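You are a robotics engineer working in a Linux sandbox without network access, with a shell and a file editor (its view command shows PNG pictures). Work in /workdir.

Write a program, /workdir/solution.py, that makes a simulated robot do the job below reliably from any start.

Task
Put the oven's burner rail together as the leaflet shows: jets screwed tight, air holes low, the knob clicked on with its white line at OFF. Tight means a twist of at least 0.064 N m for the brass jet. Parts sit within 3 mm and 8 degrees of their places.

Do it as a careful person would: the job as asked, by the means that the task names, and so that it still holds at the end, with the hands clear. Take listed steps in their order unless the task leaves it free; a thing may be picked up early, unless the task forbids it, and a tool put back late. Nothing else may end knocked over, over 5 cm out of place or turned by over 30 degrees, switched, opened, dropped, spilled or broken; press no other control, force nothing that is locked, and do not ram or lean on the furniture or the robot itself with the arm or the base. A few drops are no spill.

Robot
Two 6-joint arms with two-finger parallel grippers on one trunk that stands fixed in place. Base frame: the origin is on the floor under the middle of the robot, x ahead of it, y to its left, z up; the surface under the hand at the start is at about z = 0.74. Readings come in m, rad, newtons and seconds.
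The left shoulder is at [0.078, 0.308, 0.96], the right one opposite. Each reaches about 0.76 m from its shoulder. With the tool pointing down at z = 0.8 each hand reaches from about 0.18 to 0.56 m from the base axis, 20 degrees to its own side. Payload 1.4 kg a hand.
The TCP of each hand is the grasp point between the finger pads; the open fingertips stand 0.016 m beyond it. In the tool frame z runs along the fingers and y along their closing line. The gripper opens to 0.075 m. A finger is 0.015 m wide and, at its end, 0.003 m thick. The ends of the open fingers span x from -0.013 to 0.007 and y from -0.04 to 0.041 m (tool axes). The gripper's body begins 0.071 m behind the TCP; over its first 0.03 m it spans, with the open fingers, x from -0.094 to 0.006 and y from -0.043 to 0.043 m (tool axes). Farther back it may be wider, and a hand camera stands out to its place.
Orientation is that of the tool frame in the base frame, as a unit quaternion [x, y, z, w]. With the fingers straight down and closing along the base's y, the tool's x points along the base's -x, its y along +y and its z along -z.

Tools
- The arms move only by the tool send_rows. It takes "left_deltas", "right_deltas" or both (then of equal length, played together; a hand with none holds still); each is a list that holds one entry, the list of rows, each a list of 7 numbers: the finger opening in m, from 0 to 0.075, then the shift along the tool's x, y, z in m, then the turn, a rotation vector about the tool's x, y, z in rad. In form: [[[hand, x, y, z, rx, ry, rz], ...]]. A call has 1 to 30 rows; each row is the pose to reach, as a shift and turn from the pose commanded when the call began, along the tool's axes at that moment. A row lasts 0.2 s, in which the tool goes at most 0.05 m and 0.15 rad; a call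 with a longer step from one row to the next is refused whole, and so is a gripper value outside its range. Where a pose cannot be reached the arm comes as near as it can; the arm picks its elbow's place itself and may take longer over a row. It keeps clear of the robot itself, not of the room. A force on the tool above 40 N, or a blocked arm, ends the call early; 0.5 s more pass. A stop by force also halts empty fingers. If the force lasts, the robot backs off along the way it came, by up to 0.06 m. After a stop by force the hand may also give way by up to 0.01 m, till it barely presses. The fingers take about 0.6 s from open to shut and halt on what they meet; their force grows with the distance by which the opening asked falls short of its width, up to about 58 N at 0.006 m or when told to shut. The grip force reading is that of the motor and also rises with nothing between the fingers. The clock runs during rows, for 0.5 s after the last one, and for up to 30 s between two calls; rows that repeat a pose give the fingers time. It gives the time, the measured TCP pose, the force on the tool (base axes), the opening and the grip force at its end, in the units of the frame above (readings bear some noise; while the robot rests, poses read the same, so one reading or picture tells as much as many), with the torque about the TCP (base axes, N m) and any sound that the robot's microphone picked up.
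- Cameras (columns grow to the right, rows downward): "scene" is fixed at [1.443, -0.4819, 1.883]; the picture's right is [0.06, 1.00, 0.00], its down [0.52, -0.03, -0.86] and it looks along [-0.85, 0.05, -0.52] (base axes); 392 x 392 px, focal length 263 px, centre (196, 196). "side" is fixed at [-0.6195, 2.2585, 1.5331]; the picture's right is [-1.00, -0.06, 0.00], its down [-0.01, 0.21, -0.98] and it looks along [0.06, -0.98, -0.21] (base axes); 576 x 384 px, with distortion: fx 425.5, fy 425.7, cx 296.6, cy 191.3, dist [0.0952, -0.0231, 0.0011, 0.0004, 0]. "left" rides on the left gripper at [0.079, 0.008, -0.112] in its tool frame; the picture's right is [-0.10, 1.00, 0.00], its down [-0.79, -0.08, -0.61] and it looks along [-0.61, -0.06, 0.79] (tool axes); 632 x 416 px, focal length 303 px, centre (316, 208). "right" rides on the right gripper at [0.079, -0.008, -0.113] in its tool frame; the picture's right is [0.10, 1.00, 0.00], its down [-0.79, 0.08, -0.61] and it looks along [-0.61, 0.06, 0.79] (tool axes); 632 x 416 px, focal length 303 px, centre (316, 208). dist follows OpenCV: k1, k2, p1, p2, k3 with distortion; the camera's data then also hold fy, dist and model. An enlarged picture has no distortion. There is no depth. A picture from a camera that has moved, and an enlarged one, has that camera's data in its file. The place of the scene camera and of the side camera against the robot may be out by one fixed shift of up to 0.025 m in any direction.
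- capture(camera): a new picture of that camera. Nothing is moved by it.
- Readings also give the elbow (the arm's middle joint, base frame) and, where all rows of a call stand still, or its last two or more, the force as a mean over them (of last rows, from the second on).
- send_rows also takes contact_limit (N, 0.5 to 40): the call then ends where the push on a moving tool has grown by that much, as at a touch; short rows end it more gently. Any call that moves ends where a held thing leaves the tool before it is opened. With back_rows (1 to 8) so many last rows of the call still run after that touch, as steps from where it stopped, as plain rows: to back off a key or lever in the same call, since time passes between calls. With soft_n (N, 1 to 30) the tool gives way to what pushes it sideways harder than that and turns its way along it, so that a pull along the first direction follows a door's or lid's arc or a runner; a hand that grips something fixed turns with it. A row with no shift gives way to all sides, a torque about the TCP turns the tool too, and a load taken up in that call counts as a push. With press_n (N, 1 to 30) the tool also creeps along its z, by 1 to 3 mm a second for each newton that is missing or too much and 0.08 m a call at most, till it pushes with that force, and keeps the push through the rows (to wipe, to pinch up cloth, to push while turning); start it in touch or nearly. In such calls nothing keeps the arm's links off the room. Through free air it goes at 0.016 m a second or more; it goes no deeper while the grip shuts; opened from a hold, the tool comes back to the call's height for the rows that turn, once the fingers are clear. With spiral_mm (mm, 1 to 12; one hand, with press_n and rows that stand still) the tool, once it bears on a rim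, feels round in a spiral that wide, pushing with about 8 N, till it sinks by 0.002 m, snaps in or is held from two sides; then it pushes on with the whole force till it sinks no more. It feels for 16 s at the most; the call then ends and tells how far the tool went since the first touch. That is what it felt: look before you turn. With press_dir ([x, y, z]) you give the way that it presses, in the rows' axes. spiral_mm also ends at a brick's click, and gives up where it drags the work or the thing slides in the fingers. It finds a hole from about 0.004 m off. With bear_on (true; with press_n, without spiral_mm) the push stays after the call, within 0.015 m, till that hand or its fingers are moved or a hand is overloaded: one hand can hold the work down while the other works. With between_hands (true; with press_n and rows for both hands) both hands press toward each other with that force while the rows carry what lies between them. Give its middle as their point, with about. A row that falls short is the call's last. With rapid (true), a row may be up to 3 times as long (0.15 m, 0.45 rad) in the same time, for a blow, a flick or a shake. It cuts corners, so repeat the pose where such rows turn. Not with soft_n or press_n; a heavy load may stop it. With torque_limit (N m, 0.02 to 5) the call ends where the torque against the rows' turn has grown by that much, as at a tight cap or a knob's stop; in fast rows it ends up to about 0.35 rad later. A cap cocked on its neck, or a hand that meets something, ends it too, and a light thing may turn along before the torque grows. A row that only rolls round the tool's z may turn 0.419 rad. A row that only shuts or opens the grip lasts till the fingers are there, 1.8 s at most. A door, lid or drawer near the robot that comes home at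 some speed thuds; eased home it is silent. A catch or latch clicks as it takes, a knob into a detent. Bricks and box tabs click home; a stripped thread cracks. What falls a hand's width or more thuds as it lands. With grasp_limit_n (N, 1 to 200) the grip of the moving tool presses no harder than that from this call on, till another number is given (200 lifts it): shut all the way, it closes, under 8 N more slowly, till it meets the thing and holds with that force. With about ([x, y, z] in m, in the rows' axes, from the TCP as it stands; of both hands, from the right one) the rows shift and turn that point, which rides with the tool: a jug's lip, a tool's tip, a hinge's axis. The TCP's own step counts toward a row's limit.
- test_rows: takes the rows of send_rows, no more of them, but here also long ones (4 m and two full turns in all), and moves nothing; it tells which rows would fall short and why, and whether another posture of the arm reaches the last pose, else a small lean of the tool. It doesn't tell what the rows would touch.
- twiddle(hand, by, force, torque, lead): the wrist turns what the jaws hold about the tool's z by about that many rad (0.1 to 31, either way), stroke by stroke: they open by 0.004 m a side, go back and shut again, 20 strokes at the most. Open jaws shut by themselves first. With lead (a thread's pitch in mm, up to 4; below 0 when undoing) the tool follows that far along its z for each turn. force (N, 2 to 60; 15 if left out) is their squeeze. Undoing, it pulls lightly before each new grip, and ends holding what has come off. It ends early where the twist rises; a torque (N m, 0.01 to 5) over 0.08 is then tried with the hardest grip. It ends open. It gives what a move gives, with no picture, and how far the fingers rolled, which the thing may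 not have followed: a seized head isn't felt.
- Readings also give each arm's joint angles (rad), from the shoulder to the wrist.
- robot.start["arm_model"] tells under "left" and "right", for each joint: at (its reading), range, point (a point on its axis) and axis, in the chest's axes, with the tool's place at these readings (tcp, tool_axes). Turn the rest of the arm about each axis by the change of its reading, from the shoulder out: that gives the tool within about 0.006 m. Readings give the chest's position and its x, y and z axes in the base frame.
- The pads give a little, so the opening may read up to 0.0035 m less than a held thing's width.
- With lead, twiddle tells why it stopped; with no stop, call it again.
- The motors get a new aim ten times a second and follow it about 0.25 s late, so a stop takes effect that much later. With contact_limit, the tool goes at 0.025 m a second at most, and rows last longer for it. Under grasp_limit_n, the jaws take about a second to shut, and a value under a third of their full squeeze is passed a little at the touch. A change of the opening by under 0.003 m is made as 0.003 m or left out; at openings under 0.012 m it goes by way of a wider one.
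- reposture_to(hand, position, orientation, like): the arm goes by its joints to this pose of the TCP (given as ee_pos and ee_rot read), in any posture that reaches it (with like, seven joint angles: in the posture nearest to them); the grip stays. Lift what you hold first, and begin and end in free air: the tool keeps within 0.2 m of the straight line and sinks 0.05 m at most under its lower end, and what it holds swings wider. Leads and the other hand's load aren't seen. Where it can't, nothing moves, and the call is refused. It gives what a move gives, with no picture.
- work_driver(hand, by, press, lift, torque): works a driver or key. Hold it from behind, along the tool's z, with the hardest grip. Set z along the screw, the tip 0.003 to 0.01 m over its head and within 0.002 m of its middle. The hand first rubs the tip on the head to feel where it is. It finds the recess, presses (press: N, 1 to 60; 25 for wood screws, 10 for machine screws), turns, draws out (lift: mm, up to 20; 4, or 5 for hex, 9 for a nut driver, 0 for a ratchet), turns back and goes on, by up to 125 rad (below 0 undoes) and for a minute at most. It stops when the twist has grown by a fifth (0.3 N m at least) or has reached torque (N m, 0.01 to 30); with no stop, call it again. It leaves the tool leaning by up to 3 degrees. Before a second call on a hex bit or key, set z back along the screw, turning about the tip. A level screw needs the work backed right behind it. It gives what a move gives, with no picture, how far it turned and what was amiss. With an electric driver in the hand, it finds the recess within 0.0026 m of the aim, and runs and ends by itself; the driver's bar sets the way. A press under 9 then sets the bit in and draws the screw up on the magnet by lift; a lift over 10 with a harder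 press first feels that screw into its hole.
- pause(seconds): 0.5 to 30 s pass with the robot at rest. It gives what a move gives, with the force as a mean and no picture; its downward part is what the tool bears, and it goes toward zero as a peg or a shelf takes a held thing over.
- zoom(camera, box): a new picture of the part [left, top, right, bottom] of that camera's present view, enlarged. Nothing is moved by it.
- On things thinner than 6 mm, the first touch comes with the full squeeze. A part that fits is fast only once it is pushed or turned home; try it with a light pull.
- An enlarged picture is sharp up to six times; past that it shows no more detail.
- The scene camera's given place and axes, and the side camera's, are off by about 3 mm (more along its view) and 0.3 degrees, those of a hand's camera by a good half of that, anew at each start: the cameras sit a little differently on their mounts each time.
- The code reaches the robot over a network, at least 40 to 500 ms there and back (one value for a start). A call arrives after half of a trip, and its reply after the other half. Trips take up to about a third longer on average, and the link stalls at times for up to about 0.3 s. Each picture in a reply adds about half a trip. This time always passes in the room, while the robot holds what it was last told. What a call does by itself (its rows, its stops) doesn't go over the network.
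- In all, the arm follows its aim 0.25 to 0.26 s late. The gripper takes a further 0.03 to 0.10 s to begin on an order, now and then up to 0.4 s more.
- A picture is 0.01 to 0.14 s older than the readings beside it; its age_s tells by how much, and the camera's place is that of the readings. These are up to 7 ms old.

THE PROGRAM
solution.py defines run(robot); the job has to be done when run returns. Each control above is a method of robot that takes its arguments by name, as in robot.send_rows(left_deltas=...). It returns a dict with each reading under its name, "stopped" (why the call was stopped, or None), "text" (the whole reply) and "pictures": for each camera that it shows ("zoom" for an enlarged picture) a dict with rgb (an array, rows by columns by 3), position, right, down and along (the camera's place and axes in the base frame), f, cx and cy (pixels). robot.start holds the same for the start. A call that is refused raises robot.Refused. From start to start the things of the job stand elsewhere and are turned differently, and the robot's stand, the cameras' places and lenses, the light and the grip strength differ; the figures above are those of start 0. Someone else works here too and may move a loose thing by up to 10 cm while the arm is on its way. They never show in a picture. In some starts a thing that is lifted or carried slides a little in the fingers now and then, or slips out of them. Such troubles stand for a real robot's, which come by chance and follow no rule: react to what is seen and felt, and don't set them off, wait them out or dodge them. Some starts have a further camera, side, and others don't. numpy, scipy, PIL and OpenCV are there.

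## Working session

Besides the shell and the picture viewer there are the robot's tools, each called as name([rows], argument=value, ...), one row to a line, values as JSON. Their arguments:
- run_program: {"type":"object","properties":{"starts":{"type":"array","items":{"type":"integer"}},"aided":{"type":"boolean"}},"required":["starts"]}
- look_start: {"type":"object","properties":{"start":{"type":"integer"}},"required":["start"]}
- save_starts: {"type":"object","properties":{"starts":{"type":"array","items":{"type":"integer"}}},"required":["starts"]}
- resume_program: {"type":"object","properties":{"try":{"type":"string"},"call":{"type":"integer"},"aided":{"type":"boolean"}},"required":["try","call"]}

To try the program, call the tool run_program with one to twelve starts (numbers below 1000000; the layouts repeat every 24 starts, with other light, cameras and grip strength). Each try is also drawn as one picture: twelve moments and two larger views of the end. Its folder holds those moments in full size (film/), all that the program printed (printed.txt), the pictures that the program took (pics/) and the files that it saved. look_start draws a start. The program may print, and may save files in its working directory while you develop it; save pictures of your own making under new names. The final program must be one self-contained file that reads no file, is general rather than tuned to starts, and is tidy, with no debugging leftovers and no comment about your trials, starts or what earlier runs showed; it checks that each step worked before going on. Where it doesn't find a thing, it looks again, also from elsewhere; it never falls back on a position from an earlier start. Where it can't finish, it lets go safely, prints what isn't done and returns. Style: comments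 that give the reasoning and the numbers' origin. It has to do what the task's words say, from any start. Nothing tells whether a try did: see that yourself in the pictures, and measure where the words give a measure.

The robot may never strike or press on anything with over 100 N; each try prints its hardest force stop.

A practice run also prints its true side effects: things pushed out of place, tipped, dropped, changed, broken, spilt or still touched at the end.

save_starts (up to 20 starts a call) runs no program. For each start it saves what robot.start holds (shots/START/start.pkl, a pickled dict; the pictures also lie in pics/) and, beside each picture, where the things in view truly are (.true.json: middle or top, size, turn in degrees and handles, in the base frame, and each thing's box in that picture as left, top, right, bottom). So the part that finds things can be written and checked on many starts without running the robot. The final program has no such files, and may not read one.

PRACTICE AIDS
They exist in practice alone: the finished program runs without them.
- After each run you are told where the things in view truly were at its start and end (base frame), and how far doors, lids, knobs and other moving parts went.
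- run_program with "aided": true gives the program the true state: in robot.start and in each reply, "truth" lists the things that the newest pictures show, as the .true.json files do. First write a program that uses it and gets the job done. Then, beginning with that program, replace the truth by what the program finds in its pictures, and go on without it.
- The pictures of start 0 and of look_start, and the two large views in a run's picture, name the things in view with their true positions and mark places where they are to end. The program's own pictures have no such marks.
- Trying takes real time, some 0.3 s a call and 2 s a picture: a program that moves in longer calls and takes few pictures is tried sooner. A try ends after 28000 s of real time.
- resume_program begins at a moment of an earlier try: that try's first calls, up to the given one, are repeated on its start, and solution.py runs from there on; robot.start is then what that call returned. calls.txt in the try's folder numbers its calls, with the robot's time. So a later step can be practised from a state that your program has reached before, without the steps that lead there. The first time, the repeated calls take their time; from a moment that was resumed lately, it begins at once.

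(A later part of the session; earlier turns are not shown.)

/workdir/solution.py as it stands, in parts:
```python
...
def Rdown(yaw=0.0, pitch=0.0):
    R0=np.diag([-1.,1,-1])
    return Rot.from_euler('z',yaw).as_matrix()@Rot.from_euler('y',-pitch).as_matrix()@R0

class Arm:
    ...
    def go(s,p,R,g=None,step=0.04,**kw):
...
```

View /workdir/runs/004_start0/film.png

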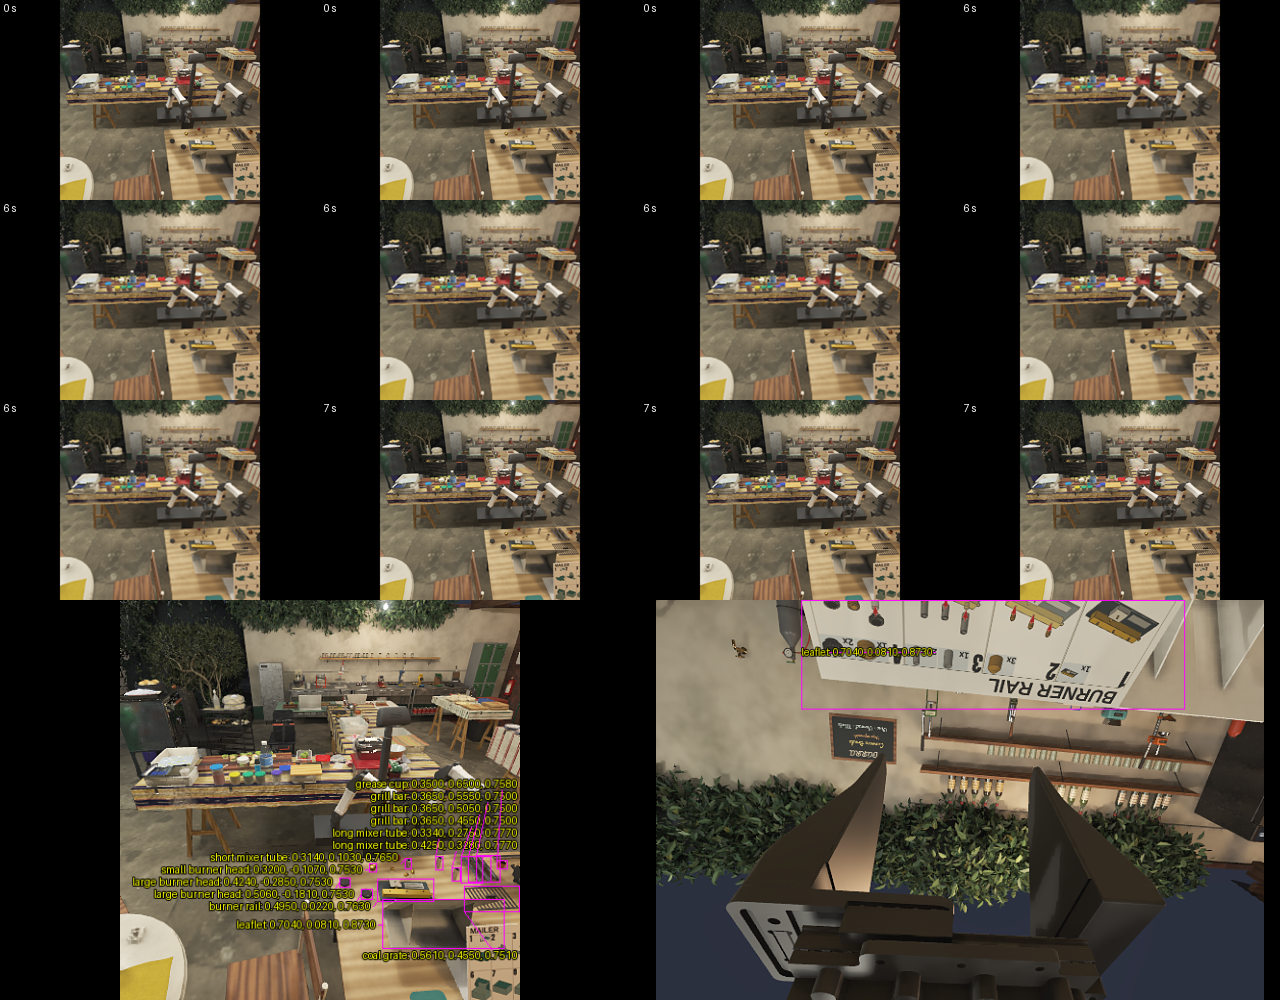

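```bash
cd /workdir; python3 - <<'E'
s=open('solution.py').read()
s=s[:s.index('def run')]
s+='''
def proj(pic,P):
    d=np.array(P)-pic['position']
    z=d@pic['along']
    return pic['cx']+pic['f']*(d@pic['right'])/z, pic['cy']+pic['f']*(d@pic['down'])/z, z
def zoom_at(robot,side,pic,P,half):
    u,v,z=proj(pic,P); h=half*pic['f']/z
    box=[int(max(0,u-1.52*h)),int(max(0,v-h)),int(min(632,u+1.52*h)),int(min(416,v+h))]
    print('zoom',P,box)
    try: return robot.zoom(camera=side,box=box)
    except robot.Refused as e: print(e)
def run(robot):
    L=Arm(robot,'left'); Rr=Arm(robot,'right')
    r=Rr.go([0.49,0.07,0.96],Rdown(0,0.92))
    c=robot.capture(camera='right')['pictures']['right']
    for y in (0.2,0.08,-0.04):
        for x,z in ((0.73,0.935),(0.675,0.81)):
            zoom_at(robot,'right',c,[x,y,z],0.075)
    r=Rr.go([0.47,0.02,0.90],Rdown(0,0.3))
    c=robot.capture(camera='right')['pictures']['right']
    zoom_at(robot,'right',c,[0.495,0.022,0.76],0.09)
    zoom_at(robot,'right',c,[0.52,0.022,0.77],0.035)
    zoom_at(robot,'right',c,[0.387, 0.069, 0.749],0.02)
    r=Rr.go([0.36,0.06,0.86],Rdown(0,0.3))
    c=robot.capture(camera='right')['pictures']['right']
    for P in ([0.387, 0.069, 0.749],[0.334, 0.005, 0.749],[0.369, 0.113, 0.749],[0.314, 0.103, 0.765]):
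        zoom_at(robot,'right',c,P,0.025)
'''
open('solution.py','w').write(s)
E
cat > dev/mont.py <<'E'
import sys,cv2,numpy as np
# usage: mont.py out cols scale rot files...
out,cols,scale,rot=sys.argv[1],int(sys.argv[2]),float(sys.argv[3]),int(sys.argv[4])
ims=[]
for f in sys.argv[5:]:
    im=cv2.imread(f)
    if rot: im=im[::-1,::-1].copy()
    im=cv2.resize(im,None,fx=scale,fy=scale,interpolation=cv2.INTER_AREA if scale<1 else cv2.INTER_CUBIC)
    cv2.putText(im,f.split('/')[-1][:-4],(3,12),0,0.4,(0,255,0),1)
    ims.append(im)
h=max(i.shape[0] for i in ims);w=max(i.shape[1] for i in ims)
rows=(len(ims)+cols-1)//cols
M=np.zeros((rows*h,cols*w,3),np.uint8)
for k,i in enumerate(ims): M[k//cols*h:k//cols*h+i.shape[0],k%cols*w:k%cols*w+i.shape[1]]=i
cv2.imwrite(out,M)
E
```

```text
(no output)
```

run_program(starts=[0])

```text
start 0: the program ran to its end; ended at 15 s after 19 calls; force stops 0; side effects: none; picture: runs/005_start0/film.png
truly, at the start (base frame, m): burner rail middle [0.495, 0.022, 0.763], turned -95.0 degrees; long mixer tube middle [0.425, 0.328, 0.777], turned -103.0 degrees; large burner head middle [0.506, -0.181, 0.753], turned -34.0 degrees; short mixer tube middle [0.314, 0.103, 0.765], turned 172.0 degrees; small burner head middle [0.32, -0.107, 0.753], turned -139.0 degrees; long mixer tube middle [0.334, 0.275, 0.777], turned 107.0 degrees; large burner head middle [0.424, -0.285, 0.753], turned 118.0 degrees; brass jet middle [0.387, 0.069, 0.749], turned -63.0 degrees; brass jet middle [0.334, 0.005, 0.749], turned 71.0 degrees; brass jet middle [0.369, 0.113, 0.749], turned 5.0 degrees; grill bar middle [0.365, 0.455, 0.75], turned -90.0 degrees; grill bar middle [0.365, 0.505, 0.75], turned -90.0 degrees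; grill bar middle [0.365, 0.555, 0.75], turned -90.0 degrees; grease cup middle [0.35, 0.65, 0.758], turned -90.0 degrees; coal grate middle [0.561, 0.455, 0.751], turned -90.0 degrees; grease gutter middle [0.285, 0.75, 0.748], turned -90.0 degrees
truly, at the end (base frame, m): burner rail middle [0.495, 0.022, 0.763], turned -95.0 degrees; long mixer tube middle [0.425, 0.328, 0.777], turned -103.0 degrees; large burner head middle [0.506, -0.181, 0.753], turned -34.0 degrees; short mixer tube middle [0.314, 0.103, 0.765], turned 172.0 degrees; small burner head middle [0.32, -0.107, 0.753], turned -139.0 degrees; long mixer tube middle [0.334, 0.275, 0.777], turned 107.0 degrees; large burner head middle [0.424, -0.285, 0.753], turned 118.0 degrees; brass jet middle [0.387, 0.069, 0.749], turned -63.0 degrees; brass jet middle [0.334, 0.005, 0.749], turned 71.0 degrees; brass jet middle [0.369, 0.113, 0.749], turned 5.0 degrees; grill bar middle [0.365, 0.455, 0.75], turned -90.0 degrees; grill bar middle [0.365, 0.505, 0.75], turned -90.0 degrees; grill bar middle [0.365, 0.555, 0.75], turned -90.0 degrees; grease cup middle [0.35, 0.65, 0.758], turned -90.0 degrees; leaflet middle [0.704, 0.081, 0.873], turned -94.0 degrees; coal grate middle [0.561, 0.455, 0.751], turned -90.0 degrees
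go right [0.49 0.07 0.96] err mm [-8.3 -5.   4.9] deg [0.21 1.02 0.36] None []
zoom [0.73, 0.2, 0.935] [321, 132, 496, 247]
zoom [0.675, 0.2, 0.81] [334, 9, 536, 142]
zoom [0.73, 0.08, 0.935] [228, 123, 406, 240]
zoom [0.675, 0.08, 0.81] [225, 0, 433, 132]
zoom [0.73, -0.04, 0.935] [130, 114, 313, 234]
zoom [0.675, -0.04, 0.81] [112, 0, 324, 122]
go right [0.47 0.02 0.9 ] err mm [1.1 1.9 5.9] deg [ 0.32 -1.    0.16] None []
zoom [0.495, 0.022, 0.76] [146, 0, 492, 179]
zoom [0.52, 0.022, 0.77] [253, 58, 379, 141]
zoom [0.387, 0.069, 0.749] [372, 0, 488, -92]
-92 is not a number from 0 to 416
go right [0.36 0.06 0.86] err mm [ -5.7  -1.8 -11.6] deg [-1.03  1.79  0.66] None []
zoom [0.387, 0.069, 0.749] [281, 85, 384, 153]
zoom [0.334, 0.005, 0.749] [173, 0, 303, 74]
zoom [0.369, 0.113, 0.749] [345, 69, 453, 141]
zoom [0.314, 0.103, 0.765] [345, 0, 491, 78]
```

```bash
cd /workdir; P=runs/005_start0/pics; ls $P/*.png | xargs -n1 basename | tr '\n' ' '; python3 dev/mont.py /tmp/m1.png 3 0.9 1 $P/003_zoom.png $P/005_zoom.png $P/007_zoom.png $P/004_zoom.png $P/006_zoom.png $P/008_zoom.png
```

```text
000_left.png 000_right.png 000_scene.png 000_side.png 002_right.png 003_zoom.png 004_zoom.png 005_zoom.png 006_zoom.png 008_zoom.png 009_zoom.png 011_right.png 012_zoom.png 013_zoom.png 016_right.png 017_zoom.png 018_zoom.png 019_zoom.png 020_zoom.png [ WARN:0@0.026] global loadsave.cpp:275 findDecoder imread_('runs/005_start0/pics/007_zoom.png'): can't open/read file: check file path/integrity
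Traceback (most recent call last):
  File "/workdir/dev/mont.py", line 7, in <module>
    if rot: im=im[::-1,::-1].copy()
               ~~^^^^^^^^^^^
TypeError: 'NoneType' object is not subscriptable
```

View /tmp/m1.png

```text
The path /tmp/m1.png does not exist. Please provide a valid path.
```

```bash
cd /workdir; P=runs/005_start0/pics; python3 dev/mont.py /tmp/m1.png 3 0.9 1 $P/003_zoom.png $P/005_zoom.png $P/008_zoom.png $P/004_zoom.png $P/006_zoom.png $P/009_zoom.png;  python3 dev/mont.py /tmp/m2.png 3 0.9 1 $P/012_zoom.png $P/013_zoom.png $P/017_zoom.png $P/018_zoom.png $P/019_zoom.png $P/020_zoom.png
```

```text
(no output)
```

View /tmp/m1.png

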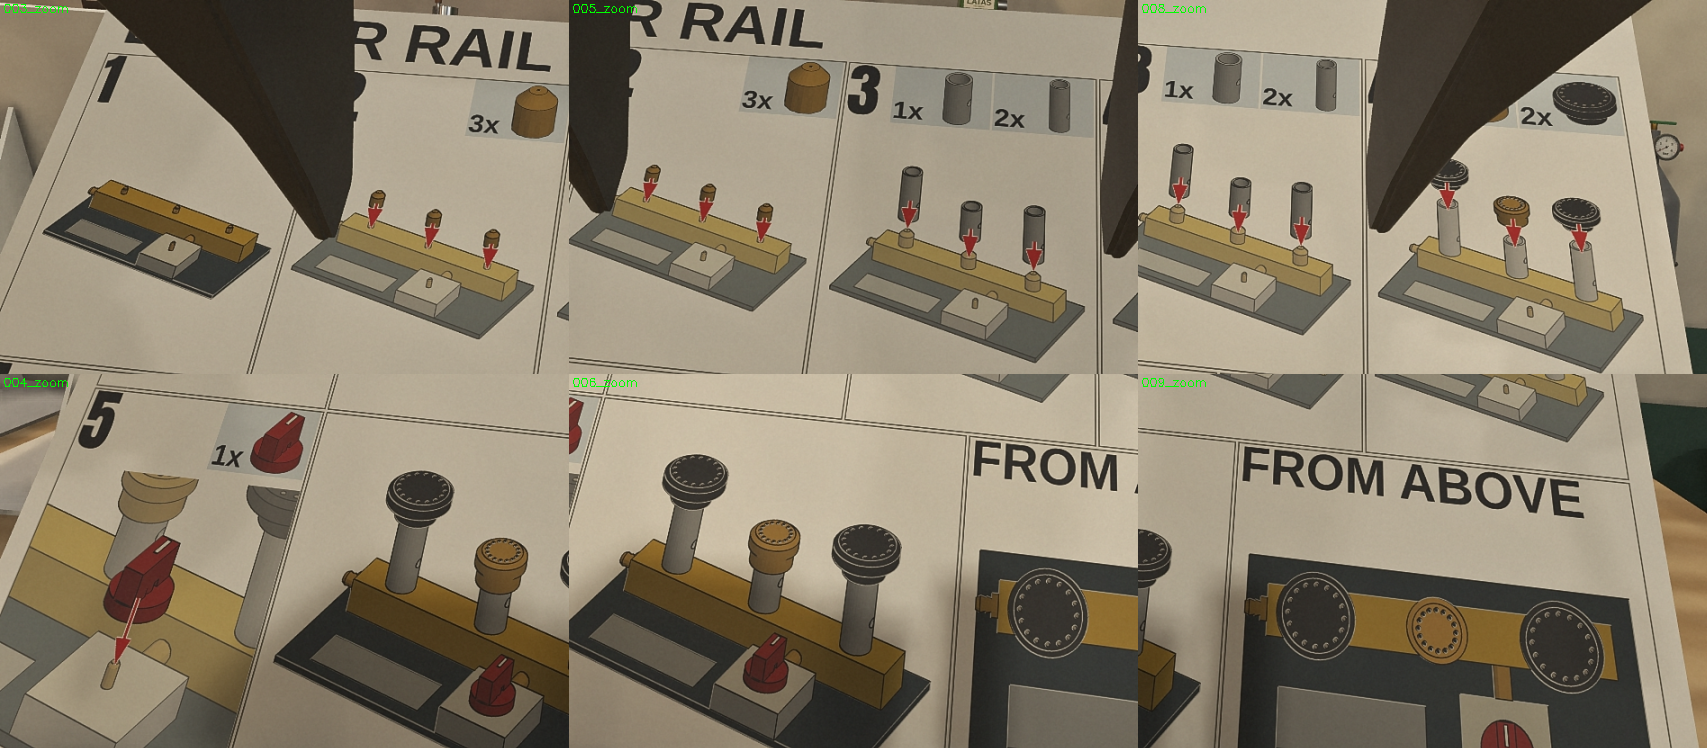

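View /tmp/m2.png

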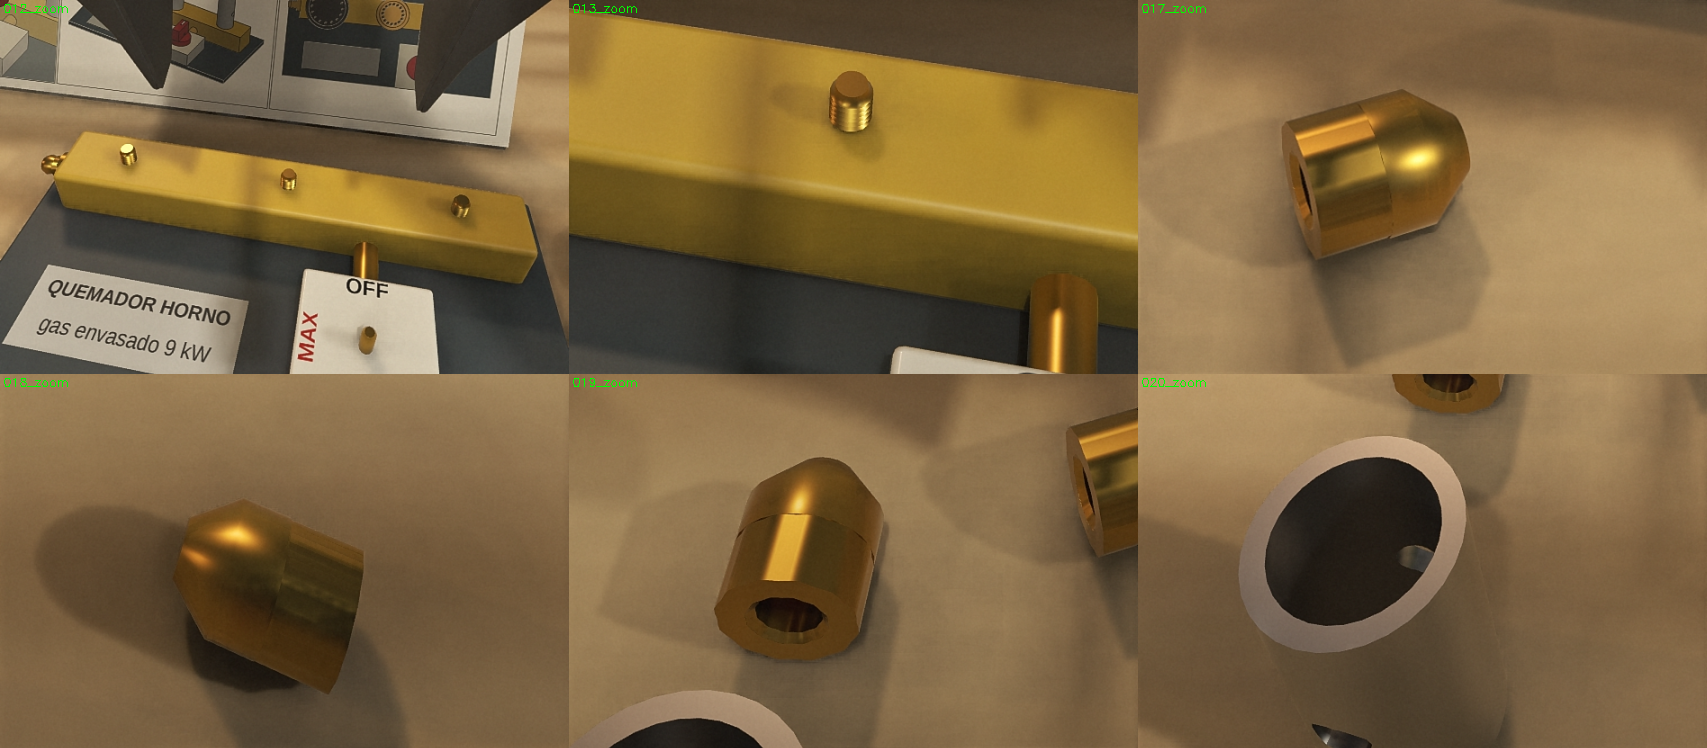

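```bash
cd /workdir; python3 - <<'E'
import pickle,cv2,numpy as np
ims=[]
for s in range(2,22):
    d=pickle.load(open(f'shots/{s}/start.pkl','rb'))
    im=d['pictures']['left']['rgb'][:270,:,::-1][::-1,::-1].copy()
    im=cv2.resize(im,None,fx=.7,fy=.7,interpolation=cv2.INTER_AREA)
    cv2.putText(im,str(s),(3,14),0,0.5,(0,255,0),1)
    ims.append(im)
M=np.vstack([np.hstack(ims[i:i+4]) for i in range(0,20,4)])
cv2.imwrite('/tmp/m1.png',M)
for s in range(24):
    d=pickle.load(open(f'shots/{s}/start.pkl','rb'))
    from scipy.spatial.transform import Rotation as Rot
    o=[]
    for side in('left','right'):
        p=d['pictures'][side];R=Rot.from_quat(d[side+'_ee_rot']).as_matrix()
        o+=[p['f'],np.round(R.T@(p['position']-d[side+'_ee_pos']),4),np.round(R.T@p['along'],3)]
    if s<6: print(s,o,d['chest position'])
E
```

```text
0 [302.6, array([ 0.0786,  0.0076, -0.1123]), array([-0.61, -0.06,  0.79]), 302.6, array([ 0.0787, -0.009 , -0.1121]), array([-0.609,  0.059,  0.791])] [-0.0, 0.0, 0.9599]
1 [302.6, array([ 0.0784,  0.0078, -0.1129]), array([-0.61 , -0.057,  0.79 ]), 302.6, array([ 0.0776, -0.009 , -0.1123]), array([-0.61 ,  0.06 ,  0.791])] [0.0, 0.0, 0.9602]
2 [302.6, array([ 0.0793,  0.0077, -0.1125]), array([-0.609, -0.058,  0.791]), 302.6, array([ 0.079 , -0.0066, -0.1124]), array([-0.608,  0.061,  0.791])] [0.0, 0.0001, 0.96]
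3 [302.6, array([ 0.0788,  0.0081, -0.1131]), array([-0.609, -0.059,  0.791]), 302.6, array([ 0.0777, -0.0083, -0.1126]), array([-0.608,  0.059,  0.791])] [0.0001, -0.0001, 0.96]
4 [302.6, array([ 0.0794,  0.0074, -0.1126]), array([-0.609, -0.057,  0.791]), 302.6, array([ 0.0798, -0.007 , -0.112 ]), array([-0.609,  0.06 ,  0.791])] [0.0001, 0.0001, 0.96]
5 [302.6, array([ 0.0786,  0.0072, -0.1129]), array([-0.608, -0.058,  0.792]), 302.6, array([ 0.0786, -0.0089, -0.1123]), array([-0.609,  0.06 ,  0.791])] [0.0001, -0.0001, 0.9601]
```

View /tmp/m1.png

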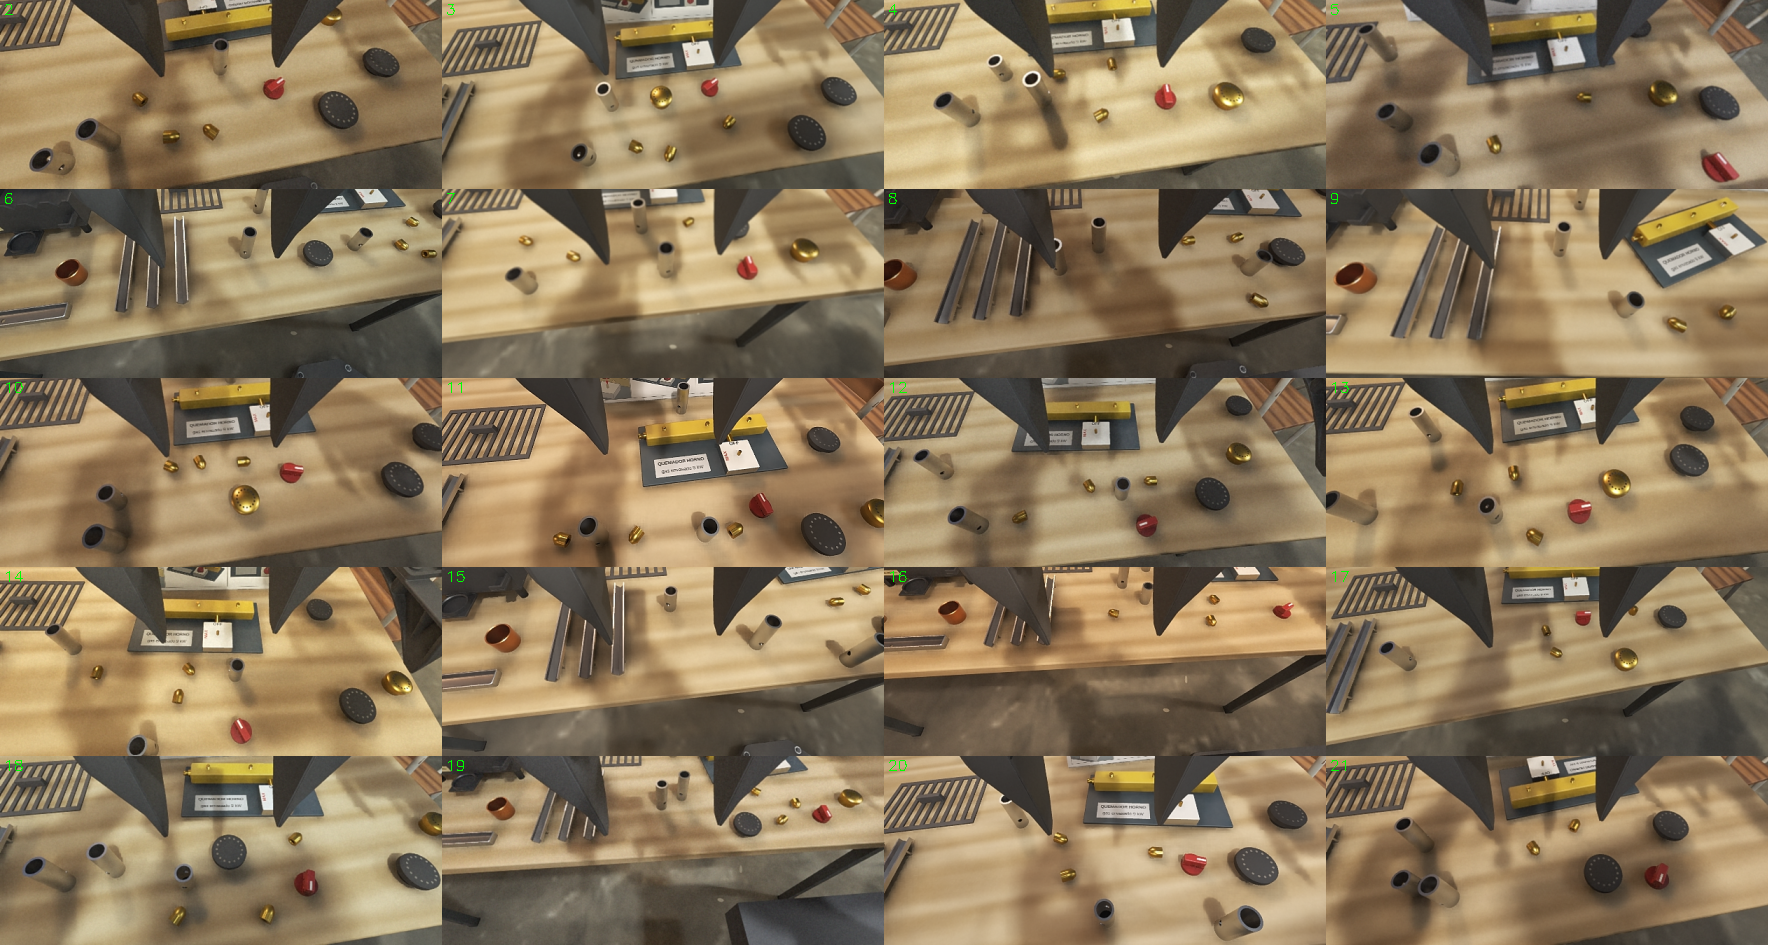

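```bash
cd /workdir; cat > dev/kin.py <<'E'
import numpy as np
from scipy.spatial.transform import Rotation as Rot
def rv(v): return Rot.from_rotvec(v).as_matrix()
def Rdown(yaw=0.0, pitch=0.0, roll=0.0):
    return rv([0,0,yaw])@rv([0,-pitch,0])@np.diag([-1.,1,-1])@rv([0,0,roll])
J=[0,1,3,4,5,6]
class Kin:
    def __init__(s,start,side):
        m=start['arm_model'][side]
        s.o=np.array(start['chest position'],float)
        s.at=np.array(m['at'])[J]; s.rng=np.array(m['range'])[J]
        s.pt=np.array(m['point'])[J]+s.o; s.ax=np.array(m['axis'])[J]; s.ax/=np.linalg.norm(s.ax,axis=1)[:,None]
        s.tcp=np.array(m['tcp'])+s.o; s.R=Rot.from_matrix(np.array(m['tool_axes']).T).as_matrix()
    def fk(s,q,jac=False):
        R=np.eye(3);t=np.zeros(3);A=[];P=[]
        for i in range(6):
            A.append(R@s.ax[i]);P.append(R@s.pt[i]+t)
            Ri=rv(s.ax[i]*(q[i]-s.at[i])); t=t+R@(s.pt[i]-Ri@s.pt[i]); R=R@Ri
        p=R@s.tcp+t
        if jac:
            A=np.array(A);P=np.array(P)
            return p,R@s.R,np.vstack([np.cross(A,p-P).T,A.T])
        return p,R@s.R
    def ik(s,p,R,q0):
        q=np.array(q0,float)
        for it in range(60):
            pp,RR,Jm=s.fk(q,True)
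            e=np.r_[p-pp,Rot.from_matrix(R@RR.T).as_rotvec()]
            if np.abs(e).max()<1e-7: break
            d=np.linalg.solve(Jm.T@Jm+1e-6*np.eye(6),Jm.T@e)
            q+=d*min(1,0.3/np.abs(d).max())
        return q
E
cat > dev/base.py <<'E'
import numpy as np, pickle
from scipy.spatial.transform import Rotation as Rot
LOG=[]
class Rec:
    def __init__(s,robot): s._r=robot; s.start=robot.start; s.Refused=robot.Refused; LOG.append(('start',{},robot.start))
    def __getattr__(s,n):
        f=getattr(s._r,n)
        def g(**kw):
            r=f(**kw); LOG.append((n,kw,r)); return r
        return g
def note(*a): LOG.append(('note',a,None))
def dump(): pickle.dump(LOG,open('log.pkl','wb'))
class Arm:
    def __init__(s,robot,side):
        s.r=robot; s.side=side; s.last=robot.start
        s.p,s.R=s.meas(); s.g=0.075
    def meas(s):
        return np.array(s.last[s.side+'_ee_pos']),Rot.from_quat(s.last[s.side+'_ee_rot']).as_matrix()
    def path(s,poses,**kw):
        rows=[[s.g,*(s.R.T@(np.array(p)-s.p)),*Rot.from_matrix(s.R.T@R).as_rotvec()] for p,R in poses]
        s.last=s.r.send_rows(**{s.side+'_deltas':[rows]},**kw)
        s.p=np.array(poses[-1][0],float); s.R=poses[-1][1]
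        note('cmd',s.side,s.p,s.R)
        return s.last
    def go(s,p,R=None,g=None,step=0.04,hold=1,**kw):
        if R is None: R=s.R
        if g is not None: s.g=g
        d=np.array(p)-s.p; w=Rot.from_matrix(s.R.T@R).as_rotvec()
        n=int(max(1,np.ceil(max(np.linalg.norm(d)/step,np.linalg.norm(w)/0.13))))
        poses=[(s.p+d*k/n,s.R@rv(w*k/n)) for k in range(1,n+1)]
        poses+=[poses[-1]]*hold
        return s.path(poses,**kw)
    def err(s):
        pm,Rm=s.meas()
        return 'err mm %s deg %s'%(np.round((pm-s.p)*1e3,1),np.round(np.degrees(Rot.from_matrix(Rm@s.R.T).as_rotvec()),2))
def proj(pic,P):
    d=np.array(P)-pic['position']
    z=d@pic['along']
    return pic['cx']+pic['f']*(d@pic['right'])/z, pic['cy']+pic['f']*(d@pic['down'])/z, z
def zoom_at(robot,side,pic,P,half):
    u,v,z=proj(pic,P); h=half*pic['f']/z
    u=np.clip(u,1.52*h,632-1.52*h);v=np.clip(v,h,416-h)
    box=[int(max(0,u-1.52*h)),int(max(0,v-h)),int(min(632,u+1.52*h)),int(min(416,v+h))]
    return robot.zoom(camera=side,box=box)
E
cat > dev/e1.py <<'E'
def run(robot):
    robot=Rec(robot)
    L=Arm(robot,'left')
    p0=np.array([0.45,0.2,0.87]); R0=Rdown()
    L.go(p0,R0); print(L.err())
    L.go(p0,R0,hold=5); print(L.err())
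    for ax in range(3):
        e=np.eye(3)[ax]
        for k in [2,4,6,8,10,12,16,14,12,10,8,6,4,2,0,-2,-4,-8,0]:
            L.go(p0+e*k*1e-3,R0,hold=0)
    rng=np.random.default_rng(0)
    for i in range(25):
        L.go(p0+rng.uniform(-1,1,3)*[0.04,0.08,0.01],Rdown(rng.uniform(-.5,.5),rng.uniform(0,.5)),hold=1)
    for x in (0.54,0.56,0.57,0.58,0.59,0.60):
        d=L.R.T@(np.array([x,0.3,0.8])-L.p); w=Rot.from_matrix(L.R.T@R0).as_rotvec()
        r=robot.test_rows(left_deltas=[[[0.075,*d,*w]]]); print(x,r['text'])
    print(r.keys())
    dump()
E
cat dev/kin.py dev/base.py dev/e1.py > solution.py
```

```text
(no output)
```

run_program(starts=[1])

```text
start 1: the program ran to its end; ended at 101 s after 90 calls; force stops 0; side effects: none; picture: runs/006_start1/film.png
truly, at the start (base frame, m): burner rail middle [0.536, 0.1, 0.763], turned -88.0 degrees; long mixer tube middle [0.302, 0.367, 0.777], turned 57.0 degrees; large burner head middle [0.362, -0.05, 0.753], turned 6.0 degrees; short mixer tube middle [0.411, 0.258, 0.765], turned 165.0 degrees; small burner head middle [0.37, 0.039, 0.753], turned -16.0 degrees; long mixer tube middle [0.595, 0.324, 0.777], turned -77.0 degrees; large burner head middle [0.502, -0.123, 0.753], turned 69.0 degrees; brass jet middle [0.391, 0.312, 0.749], turned -109.0 degrees; brass jet middle [0.339, 0.146, 0.749], turned 172.0 degrees; brass jet middle [0.391, 0.174, 0.749], turned -94.0 degrees; gas knob middle [0.391, 0.106, 0.753], turned -103.0 degrees; grill bar middle [0.415, 0.555, 0.75], turned -90.0 degrees; leaflet middle [0.745, 0.096, 0.873], turned -94.0 degrees
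truly, at the end (base frame, m): burner rail middle [0.536, 0.1, 0.763], turned -88.0 degrees; long mixer tube middle [0.302, 0.367, 0.777], turned 57.0 degrees; large burner head middle [0.362, -0.05, 0.753], turned 6.0 degrees; short mixer tube middle [0.411, 0.258, 0.765], turned 165.0 degrees; small burner head middle [0.37, 0.039, 0.753], turned -16.0 degrees; long mixer tube middle [0.595, 0.324, 0.777], turned -77.0 degrees; large burner head middle [0.502, -0.123, 0.753], turned 69.0 degrees; brass jet middle [0.391, 0.312, 0.749], turned -109.0 degrees; brass jet middle [0.339, 0.146, 0.749], turned 172.0 degrees; brass jet middle [0.391, 0.174, 0.749], turned -94.0 degrees; gas knob middle [0.391, 0.106, 0.753], turned -103.0 degrees; leaflet middle [0.745, 0.096, 0.873], turned -94.0 degrees; grill bar middle [0.415, 0.555, 0.75], turned -90.0 degrees; coal grate middle [0.611, 0.555, 0.751], turned -90.0 degrees; grill bar middle [0.415, 0.605, 0.75], turned -90.0 degrees
err mm [-5.9 -0.8  3. ] deg [0.46 0.46 0.  ]
err mm [-5.6 -0.7  3.1] deg [0.57 0.34 0.  ]
0.54 every row is in reach
0.56 left hand would fall short: row 1 (row 1: the arm can't take that pose from this posture; short by 0.018 m and 0.017 rad; no clear posture reaches the last pose from here; it does with the tool turned by [0.192, -0.192, 0.0] rad about the base axes)
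0.57 left hand would fall short: row 1 (row 1: joint 4 at its end (1 is at the shoulder); short by 0.03 m and 0.017 rad; no clear posture reaches the last pose from here; it does with the tool turned by [0.192, -0.192, 0.0] rad about the base axes)
0.58 left hand would fall short: row 1 (row 1: the arm can't take that pose from this posture; short by 0.043 m and 0.035 rad; no clear posture reaches the last pose from here; it does with the tool turned by [0.192, -0.192, 0.0] rad about the base axes)
0.59 left hand would fall short: row 1 (row 1: the arm can't take that pose from this posture; short by 0.056 m and 0.052 rad; no clear posture reaches the last pose from here; it does with the tool turned by [0.0, -0.262, 0.0] rad about the base axes)
0.6 left hand would fall short: row 1 (row 1: the arm can't take that pose from this posture; short by 0.065 m and 0.052 rad; no clear posture reaches the last pose from here; it does with the tool turned by [0.0, -0.262, 0.0] rad about the base axes)
dict_keys(['stopped', 'text', 'left hand would fall short', 'pictures'])
```

```bash
cd /workdir; cat > dev/a1.py <<'E'
import sys,pickle; sys.path.insert(0,'dev')
from kin import *
np.set_printoptions(linewidth=200,suppress=True,precision=1)
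L=pickle.load(open(sys.argv[1]+'/log.pkl','rb'))
st=L[0][2]; K=Kin(st,'left')
q=K.at.copy(); qc_prev=q.copy()
for x in (0.54,0.56): 
    qq=K.ik(np.array([x,0.3,0.8]),Rdown(),q); print(x,np.round(qq,3).tolist())
n=0
for i,(k,a,r) in enumerate(L):
    if k=='note' and a[0]=='cmd':
        r=L[i-1][2]; p,R=a[2],a[3]
        qm=np.array(r['left_joint angles'])[J]
        qc=K.ik(p,R,qm); pm=np.array(r['left_ee_pos'])
        n+=1
        if n<23 or 39<n<72: print(n,'cmd',(p-[0.45,0.2,0.87])*1e3,'got',(pm-[0.45,0.2,0.87])*1e3,'dq mrad',(qm-qc)*1e3,'dir',np.sign(np.round(qc-qc_prev,3)).astype(int),'F',r['left_contact_force'],'fk',(K.fk(qm)[0]-pm)*1e3 if n%10==0 else '')
        qc_prev=qc
E
python3 dev/a1.py runs/006_start1
```

```text
0.54 [0.0, 1.264, 0.545, 1.332, 1.571, 0.0]
0.56 [0.0, 1.502, 0.07, 1.569, 1.571, 0.0]
1 cmd [0. 0. 0.] got [-5.9 -0.8  3. ] dq mrad [  7.5 -17.   17.5   8.    7.2   7.4] dir [-1  1 -1 -1 -1 -1] F [-6.9, 0.7, -1.2] fk 
2 cmd [0. 0. 0.] got [-5.6 -0.7  3.1] dq mrad [  7.5 -17.   17.5   8.    7.2   7.4] dir [0 0 0 0 0 0] F [-6.5, 1.7, -0.5] fk 
3 cmd [2. 0. 0.] got [-0.6 -1.6  6.4] dq mrad [  6.5 -23.6  13.3   3.8   7.2   6.4] dir [-1  1 -1  1  0 -1] F [-7.5, 1.2, -0.6] fk 
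4 cmd [4. 0. 0.] got [ 2.8 -2.   5.3] dq mrad [  7.5 -20.3  10.2  -2.4   7.2   7.4] dir [-1  1 -1  1  0 -1] F [-8.4, 0.7, -1.4] fk 
5 cmd [6. 0. 0.] got [ 6.  -2.2  6. ] dq mrad [  6.4 -20.1   6.4  -3.8   7.2   6.4] dir [-1  1 -1  1  0 -1] F [-8.2, 0.4, -1.5] fk 
6 cmd [8. 0. 0.] got [ 7.  -2.1  5.4] dq mrad [  7.4 -21.9  13.8  -6.3   7.2   7.4] dir [-1  1 -1  1  0 -1] F [-9.5, 2.1, -1.9] fk 
7 cmd [10.  0.  0.] got [ 9.2 -2.7  6. ] dq mrad [  8.4 -22.9  11.4  -6.    7.2   7.4] dir [-1  1 -1  1  0 -1] F [-8.6, 0.9, -1.8] fk 
8 cmd [12.  0.  0.] got [10.8 -1.8  5.5] dq mrad [  6.4 -25.   17.3  -7.8   7.2   6.3] dir [-1  1 -1  1  0 -1] F [-9.6, 1.2, -0.8] fk 
9 cmd [16.  0.  0.] got [15.5 -2.5  5.4] dq mrad [  8.3 -23.6  16.   -9.9   7.2   6.2] dir [-1  1 -1  1  0 -1] F [-8.6, 1.9, -1.3] fk 
10 cmd [14.  0.  0.] got [14.9 -2.5  5.6] dq mrad [  7.3 -16.3   1.5  -0.8   7.2   5.3] dir [ 1 -1  1 -1  0  1] F [-4.7, -0.4, -0.9] fk [-0.2  0.2  0.4]
11 cmd [12.  0.  0.] got [14.8 -2.4  5.6] dq mrad [  6.4  -7.  -12.7   4.2   7.2   4.3] dir [ 1 -1  1 -1  0  1] F [1.7, -0.6, 1.3] fk 
12 cmd [10.  0.  0.] got [13.2 -1.7  4.5] dq mrad [  5.4   0.1 -21.6   9.    7.2   3.4] dir [ 1 -1  1 -1  0  1] F [3.0, -1.2, 1.8] fk 
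13 cmd [8. 0. 0.] got [ 8.1 -0.9  0.3] dq mrad [  4.4   9.1 -16.2  14.7   7.2   2.4] dir [ 1 -1  1 -1  0  1] F [5.1, -1.7, 0.5] fk 
14 cmd [6. 0. 0.] got [ 6.  -0.2 -2.2] dq mrad [  3.4  15.9 -17.6  14.2   7.2   1.4] dir [ 1 -1  1 -1  0  1] F [5.5, -2.2, 1.3] fk 
15 cmd [4. 0. 0.] got [ 1.8  0.7 -6.9] dq mrad [  2.5  23.7 -10.8  11.6   7.2   0.4] dir [ 1 -1  1 -1  0  1] F [7.5, -1.4, 0.2] fk 
16 cmd [2. 0. 0.] got [ 0.3  1.2 -8.6] dq mrad [  1.5  30.4 -12.7  12.8   7.2  -0.6] dir [ 1 -1  1 -1  0  1] F [8.8, -2.7, 0.1] fk 
17 cmd [0. 0. 0.] got [-1.3  1.3 -7.9] dq mrad [  0.5  30.  -17.5  15.    7.2  -1.6] dir [ 1 -1  1 -1  0  1] F [9.3, -1.8, 0.1] fk 
18 cmd [-2.  0.  0.] got [-3.9  1.7 -8.5] dq mrad [ -0.6  29.5 -13.   12.    7.2  -2.6] dir [ 1 -1  1 -1  0  1] F [8.1, -1.8, -0.1] fk 
19 cmd [-4.  0.  0.] got [-5.1  2.2 -8.7] dq mrad [ -1.6  32.9 -16.4  13.    7.2  -3.6] dir [ 1 -1  1 -1  0  1] F [9.0, -2.2, 0.1] fk 
20 cmd [-8.  0.  0.] got [-9.9  2.4 -8.5] dq mrad [ -1.6  28.5 -11.5  12.5   7.2  -3.7] dir [ 1 -1  1 -1  0  1] F [7.9, -1.3, 0.1] fk [0.1 0.1 0.7]
21 cmd [0. 0. 0.] got [-3.4  1.9 -4.3] dq mrad [ 0.5 -1.  21.5 -9.   7.2 -1.6] dir [-1  1 -1  1  0 -1] F [-3.3, 0.0, -1.1] fk 
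22 cmd [0. 2. 0.] got [-3.1  2.2 -4.2] dq mrad [ 2.8  0.9 16.2 -7.6  7.2  2.8] dir [-1 -1  1 -1  0 -1] F [-2.7, 0.4, -1.4] fk 
40 cmd [0. 0. 0.] got [ 0.8 -2.1  0.1] dq mrad [ 5.5 -1.  -1.5 -4.   5.2  7.4] dir [-1 -1  1 -1  0 -1] F [-5.0, -0.6, -0.6] fk [0.3 0.1 0.4]
41 cmd [0. 0. 2.] got [-0.3 -1.4  0.6] dq mrad [ 5.5  2.6  3.9 -5.9  5.2  5.4] dir [ 0 -1 -1  1  0  0] F [-3.9, 0.3, -0.9] fk 
42 cmd [0. 0. 4.] got [-1.4 -1.3  0.5] dq mrad [ 5.5  2.1  9.3 -7.9  5.2  5.4] dir [ 0 -1 -1  1  0  0] F [-3.0, 0.6, -2.2] fk 
43 cmd [0. 0. 6.] got [-2.4 -1.   0.9] dq mrad [ 5.5  3.5 14.8 -8.9  5.2  5.4] dir [ 0 -1 -1  1  0  0] F [-4.4, -0.5, -1.4] fk 
44 cmd [0. 0. 8.] got [-2.1 -0.9  2.4] dq mrad [ 5.5  7.  13.4 -8.9  5.2  5.4] dir [ 0 -1 -1  1  0  0] F [-4.6, 0.5, -1.7] fk 
45 cmd [ 0.  0. 10.] got [-2.6 -0.7  3.5] dq mrad [ 5.5  8.3 14.1 -9.   5.2  5.4] dir [ 0 -1 -1  1  0  0] F [-4.0, 0.8, -2.5] fk 
46 cmd [ 0.  0. 12.] got [-2.6 -0.4  5.8] dq mrad [ 3.5  9.6 10.9 -8.1  5.2  5.4] dir [ 0 -1 -1  1  0  0] F [-3.6, 0.0, -1.8] fk 
47 cmd [ 0.  0. 16.] got [-2.4 -0.5  8.2] dq mrad [ 3.5 12.  13.8 -9.4  5.2  5.4] dir [ 0 -1 -1  1  0  0] F [-3.1, 0.0, -2.5] fk 
48 cmd [ 0.  0. 14.] got [-2.5 -0.4  8.3] dq mrad [ 3.5 10.9  5.8 -1.2  5.2  5.4] dir [ 0  1  1 -1  0  0] F [-4.7, 1.0, -2.0] fk 
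49 cmd [ 0.  0. 12.] got [-2.4 -0.5  8.3] dq mrad [3.5 9.6 1.9 4.9 5.2 5.4] dir [ 0  1  1 -1  0  0] F [-1.0, 0.4, -1.3] fk 
50 cmd [ 0.  0. 10.] got [-2.3 -0.5  8.3] dq mrad [ 3.5  8.3 -3.9 12.   5.2  5.4] dir [ 0  1  1 -1  0  0] F [-1.4, -0.8, 0.2] fk [-0.3  0.3 -0.2]
51 cmd [0. 0. 8.] got [-1.8 -0.7  8.3] dq mrad [ 3.5  5.  -9.6 15.1  5.2  5.4] dir [ 0  1  1 -1  0  0] F [-0.4, -1.2, 0.0] fk 
52 cmd [0. 0. 6.] got [-0.4 -0.9  8. ] dq mrad [  3.5   3.5 -15.2  17.1   5.2   5.4] dir [ 0  1  1 -1  0  0] F [1.9, -1.4, 0.5] fk 
53 cmd [0. 0. 4.] got [ 1.4 -1.1  7.3] dq mrad [  3.5   2.1 -18.7  15.1   5.2   3.4] dir [ 0  1  1 -1  0  0] F [3.6, -0.9, 2.0] fk 
54 cmd [0. 0. 2.] got [ 0.4 -1.   4.8] dq mrad [  3.5   0.6 -12.1  12.1   5.2   3.4] dir [ 0  1  1 -1  0  0] F [3.8, -1.4, 1.2] fk 
55 cmd [0. 0. 0.] got [ 1.5 -1.2  3.9] dq mrad [  3.5  -1.  -15.5  12.    5.2   5.4] dir [ 0  1  1 -1  0  0] F [2.4, -1.7, 2.9] fk 
56 cmd [ 0.  0. -2.] got [ 2.1 -1.6  3.8] dq mrad [  3.5  -2.7 -20.7  16.9   5.2   5.4] dir [ 0  1  1 -1  0  0] F [1.7, 0.0, 1.5] fk 
57 cmd [ 0.  0. -4.] got [ 1.9 -1.2  2.1] dq mrad [  3.5  -4.4 -18.9  14.8   5.2   3.4] dir [ 0  1  1 -1  0  0] F [2.2, -1.5, 1.8] fk 
58 cmd [ 0.  0. -8.] got [ 0.7 -0.9 -1.7] dq mrad [  3.5  -7.9 -13.   14.4   5.2   5.4] dir [ 0  1  1 -1  0  0] F [2.3, -1.3, 2.1] fk 
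59 cmd [0. 0. 0.] got [ 0.8 -0.9 -1.6] dq mrad [  3.5  -1.    7.5 -11.    5.2   5.4] dir [ 0 -1 -1  1  0  0] F [-3.9, 1.2, -0.7] fk 
60 cmd [ 11.  -36.8  -9.2] got [ 10.  -31.8 -17.5] dq mrad [ -5.1  27.4 -14.1  16.9  18.   13.1] dir [ 1 -1  1 -1 -1 -1] F [6.6, -0.4, -1.2] fk [0.3 0.  0.4]
61 cmd [33.  17.1  4.6] got [28.6 15.  -5.4] dq mrad [  5.2  26.9  -5.1  13.8 -10.2 -13.8] dir [-1 -1  1 -1  1  1] F [3.0, -1.1, -1.4] fk 
62 cmd [ 25.3 -79.6   7.1] got [ 26.1 -77.2  11.6] dq mrad [ -2.7 -24.4  25.3 -23.1  12.8  12.7] dir [ 1  1 -1  1 -1 -1] F [-7.3, 2.7, -0.5] fk 
63 cmd [-25.9  58.1   0.8] got [-22.6  57.6  -4. ] dq mrad [  3.5  21.1  -7.7 -12.3  10.8  11.9] dir [-1 -1  1  1  1 -1] F [5.2, -0.8, -0.7] fk 
64 cmd [-37.7 -60.1   3.4] got [-46.4 -61.2  -1.8] dq mrad [  6.2  -1.4  22.   -0.4 -16.1 -18. ] dir [ 1  1 -1 -1  1  1] F [-5.3, 2.2, -0.3] fk 
65 cmd [-9.3 79.6  9.6] got [-14.9  81.8   1.8] dq mrad [-0.1 18.2  4.2 13.2 16.1 11.8] dir [-1 -1  1 -1 -1 -1] F [-1.0, 1.3, -1.0] fk 
66 cmd [ 15.1 -17.8  -7.3] got [ 13.4 -16.9  -5.5] dq mrad [ -4.8 -26.5  34.5 -29.5 -12.8 -17.7] dir [ 1  1 -1  1  1  1] F [-7.8, 1.8, -0.4] fk 
67 cmd [-15.2  -2.3   7.8] got [-12.3  -2.8   4.3] dq mrad [  1.7  11.2  -3.1 -12.7   1.3 -16.5] dir [-1 -1  1  1 -1  1] F [4.9, -1.0, 0.2] fk 
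68 cmd [  5.7 -28.5   1.9] got [  1.5 -23.    5.6] dq mrad [ -5.2 -21.6  18.1   8.7  14.5  11.6] dir [ 1  1 -1 -1 -1 -1] F [-7.0, 2.7, -1.2] fk 
69 cmd [ 31.2 -43.7   2.5] got [ 30.9 -38.8  -5.5] dq mrad [ -5.1  26.7 -14.7  17.2  16.7  11.9] dir [ 1 -1  1 -1 -1 -1] F [7.9, -1.5, 0.2] fk 
70 cmd [ 23.  -41.7   7.5] got [ 25.8 -40.1  10.9] dq mrad [ -8.4 -21.8  21.3 -27.9  -2.9  11.5] dir [ 1  1 -1  1  1 -1] F [-7.0, 3.0, -0.2] fk [0.4 0.1 0.4]
71 cmd [-28.   -7.9   5.9] got [-26.2 -10.6   2.5] dq mrad [  5.1  14.8  -9.2  -4.   -5.3 -13.6] dir [-1 -1  1  1  1  1] F [6.4, -2.0, -0.5] fk 
```

```bash
cd /workdir; cat >> dev/base.py <<'E'
def look(A,P,d,R,alpha=0.27,half=None):
    cam=np.array(P)-d*(R@[-np.sin(alpha),0,np.cos(alpha)])
    p=cam-R@[0.079,0.008 if A.side=='left' else -0.008,-0.112]
    A.go(p,R)
    pic=A.r.capture(camera=A.side)['pictures'][A.side]
    if half: zoom_at(A.r,A.side,pic,P,half)
    return pic
def joints(A): return np.array(A.last[A.side+'_joint angles'])[J]
E
cat > dev/e2.py <<'E'
def run(robot):
    robot=Rec(robot)
    L=Arm(robot,'left'); Rr=Arm(robot,'right'); K=Kin(robot.start,'left')
    Rr.go([0.3,-0.3,0.96])
    C=np.array([0.429,0.154,0.76])
    for d,R in((0.36,Rdown(0,-0.1)),(0.33,Rdown(-0.3,0.4)),(0.30,Rdown(-0.9,0.6)),(0.30,Rdown(0.3,0.3))):
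        pic=look(L,C,d,R,half=0.10)
        for dy in(-0.07,0.07): zoom_at(robot,'left',pic,C+[0,dy,0],0.06)
    look(L,[0.40,0.11,0.775],0.2,Rdown(0,-0.1),half=0.022)
    look(L,[0.40,0.11,0.775],0.2,Rdown(-0.9,0.6),half=0.022)
    look(L,[0.308,0.094,0.755],0.24,Rdown(0,-0.2),half=0.028)
    look(L,[0.308,0.094,0.755],0.26,Rdown(-1.3,0.7),half=0.028)
    L.go([0.35,0.2,0.95],Rdown())
    look(L,[0.535,0.191,0.78],0.3,Rdown(-0.3,0.8),half=0.045)
    L.go([0.35,0.3,0.95],Rdown())
    look(Rr,[0.416,-0.074,0.755],0.24,Rdown(0.7,0.8),half=0.028)
    look(Rr,[0.275,-0.088,0.755],0.24,Rdown(1.0,0.8),half=0.028)
    Rr.go([0.3,-0.3,0.96],Rdown())
    rng=np.random.default_rng(0)
    D=np.array([7,27,22,20,14,14])*1e-3
    for amp,half,nh in((1.5,1,28),(1.5,2,14),(2.5,1,28),(1.3,3,9),(1.3,2,7)):
        E=[]
        for i in range(8):
            p=np.array([0.42,0.2,0.87])+rng.uniform(-1,1,3)*[0.04,0.08,0.01];R=Rdown(rng.uniform(-.5,.5),rng.uniform(0,.3))
            L.go(p,R,hold=0)
            q=K.ik(p,R,joints(L))
            poses=[]
            for k in range(nh):
                poses+=[K.fk(q+D*amp*(1-0.7*k/nh)*(-1)**k*np.array([1,1,-1,1,1,1]))]*half
            L.path(poses+[(p,R)])
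            E.append(np.r_[(joints(L)-q)*1e3,(L.meas()[0]-p)*1e3])
        E=np.array(E); print(amp,half,nh,'mean',E.mean(0).round(1),'sd',E.std(0).round(1))
    dump()
E
cat dev/kin.py dev/base.py dev/e2.py > solution.py
```

```text
(no output)
```

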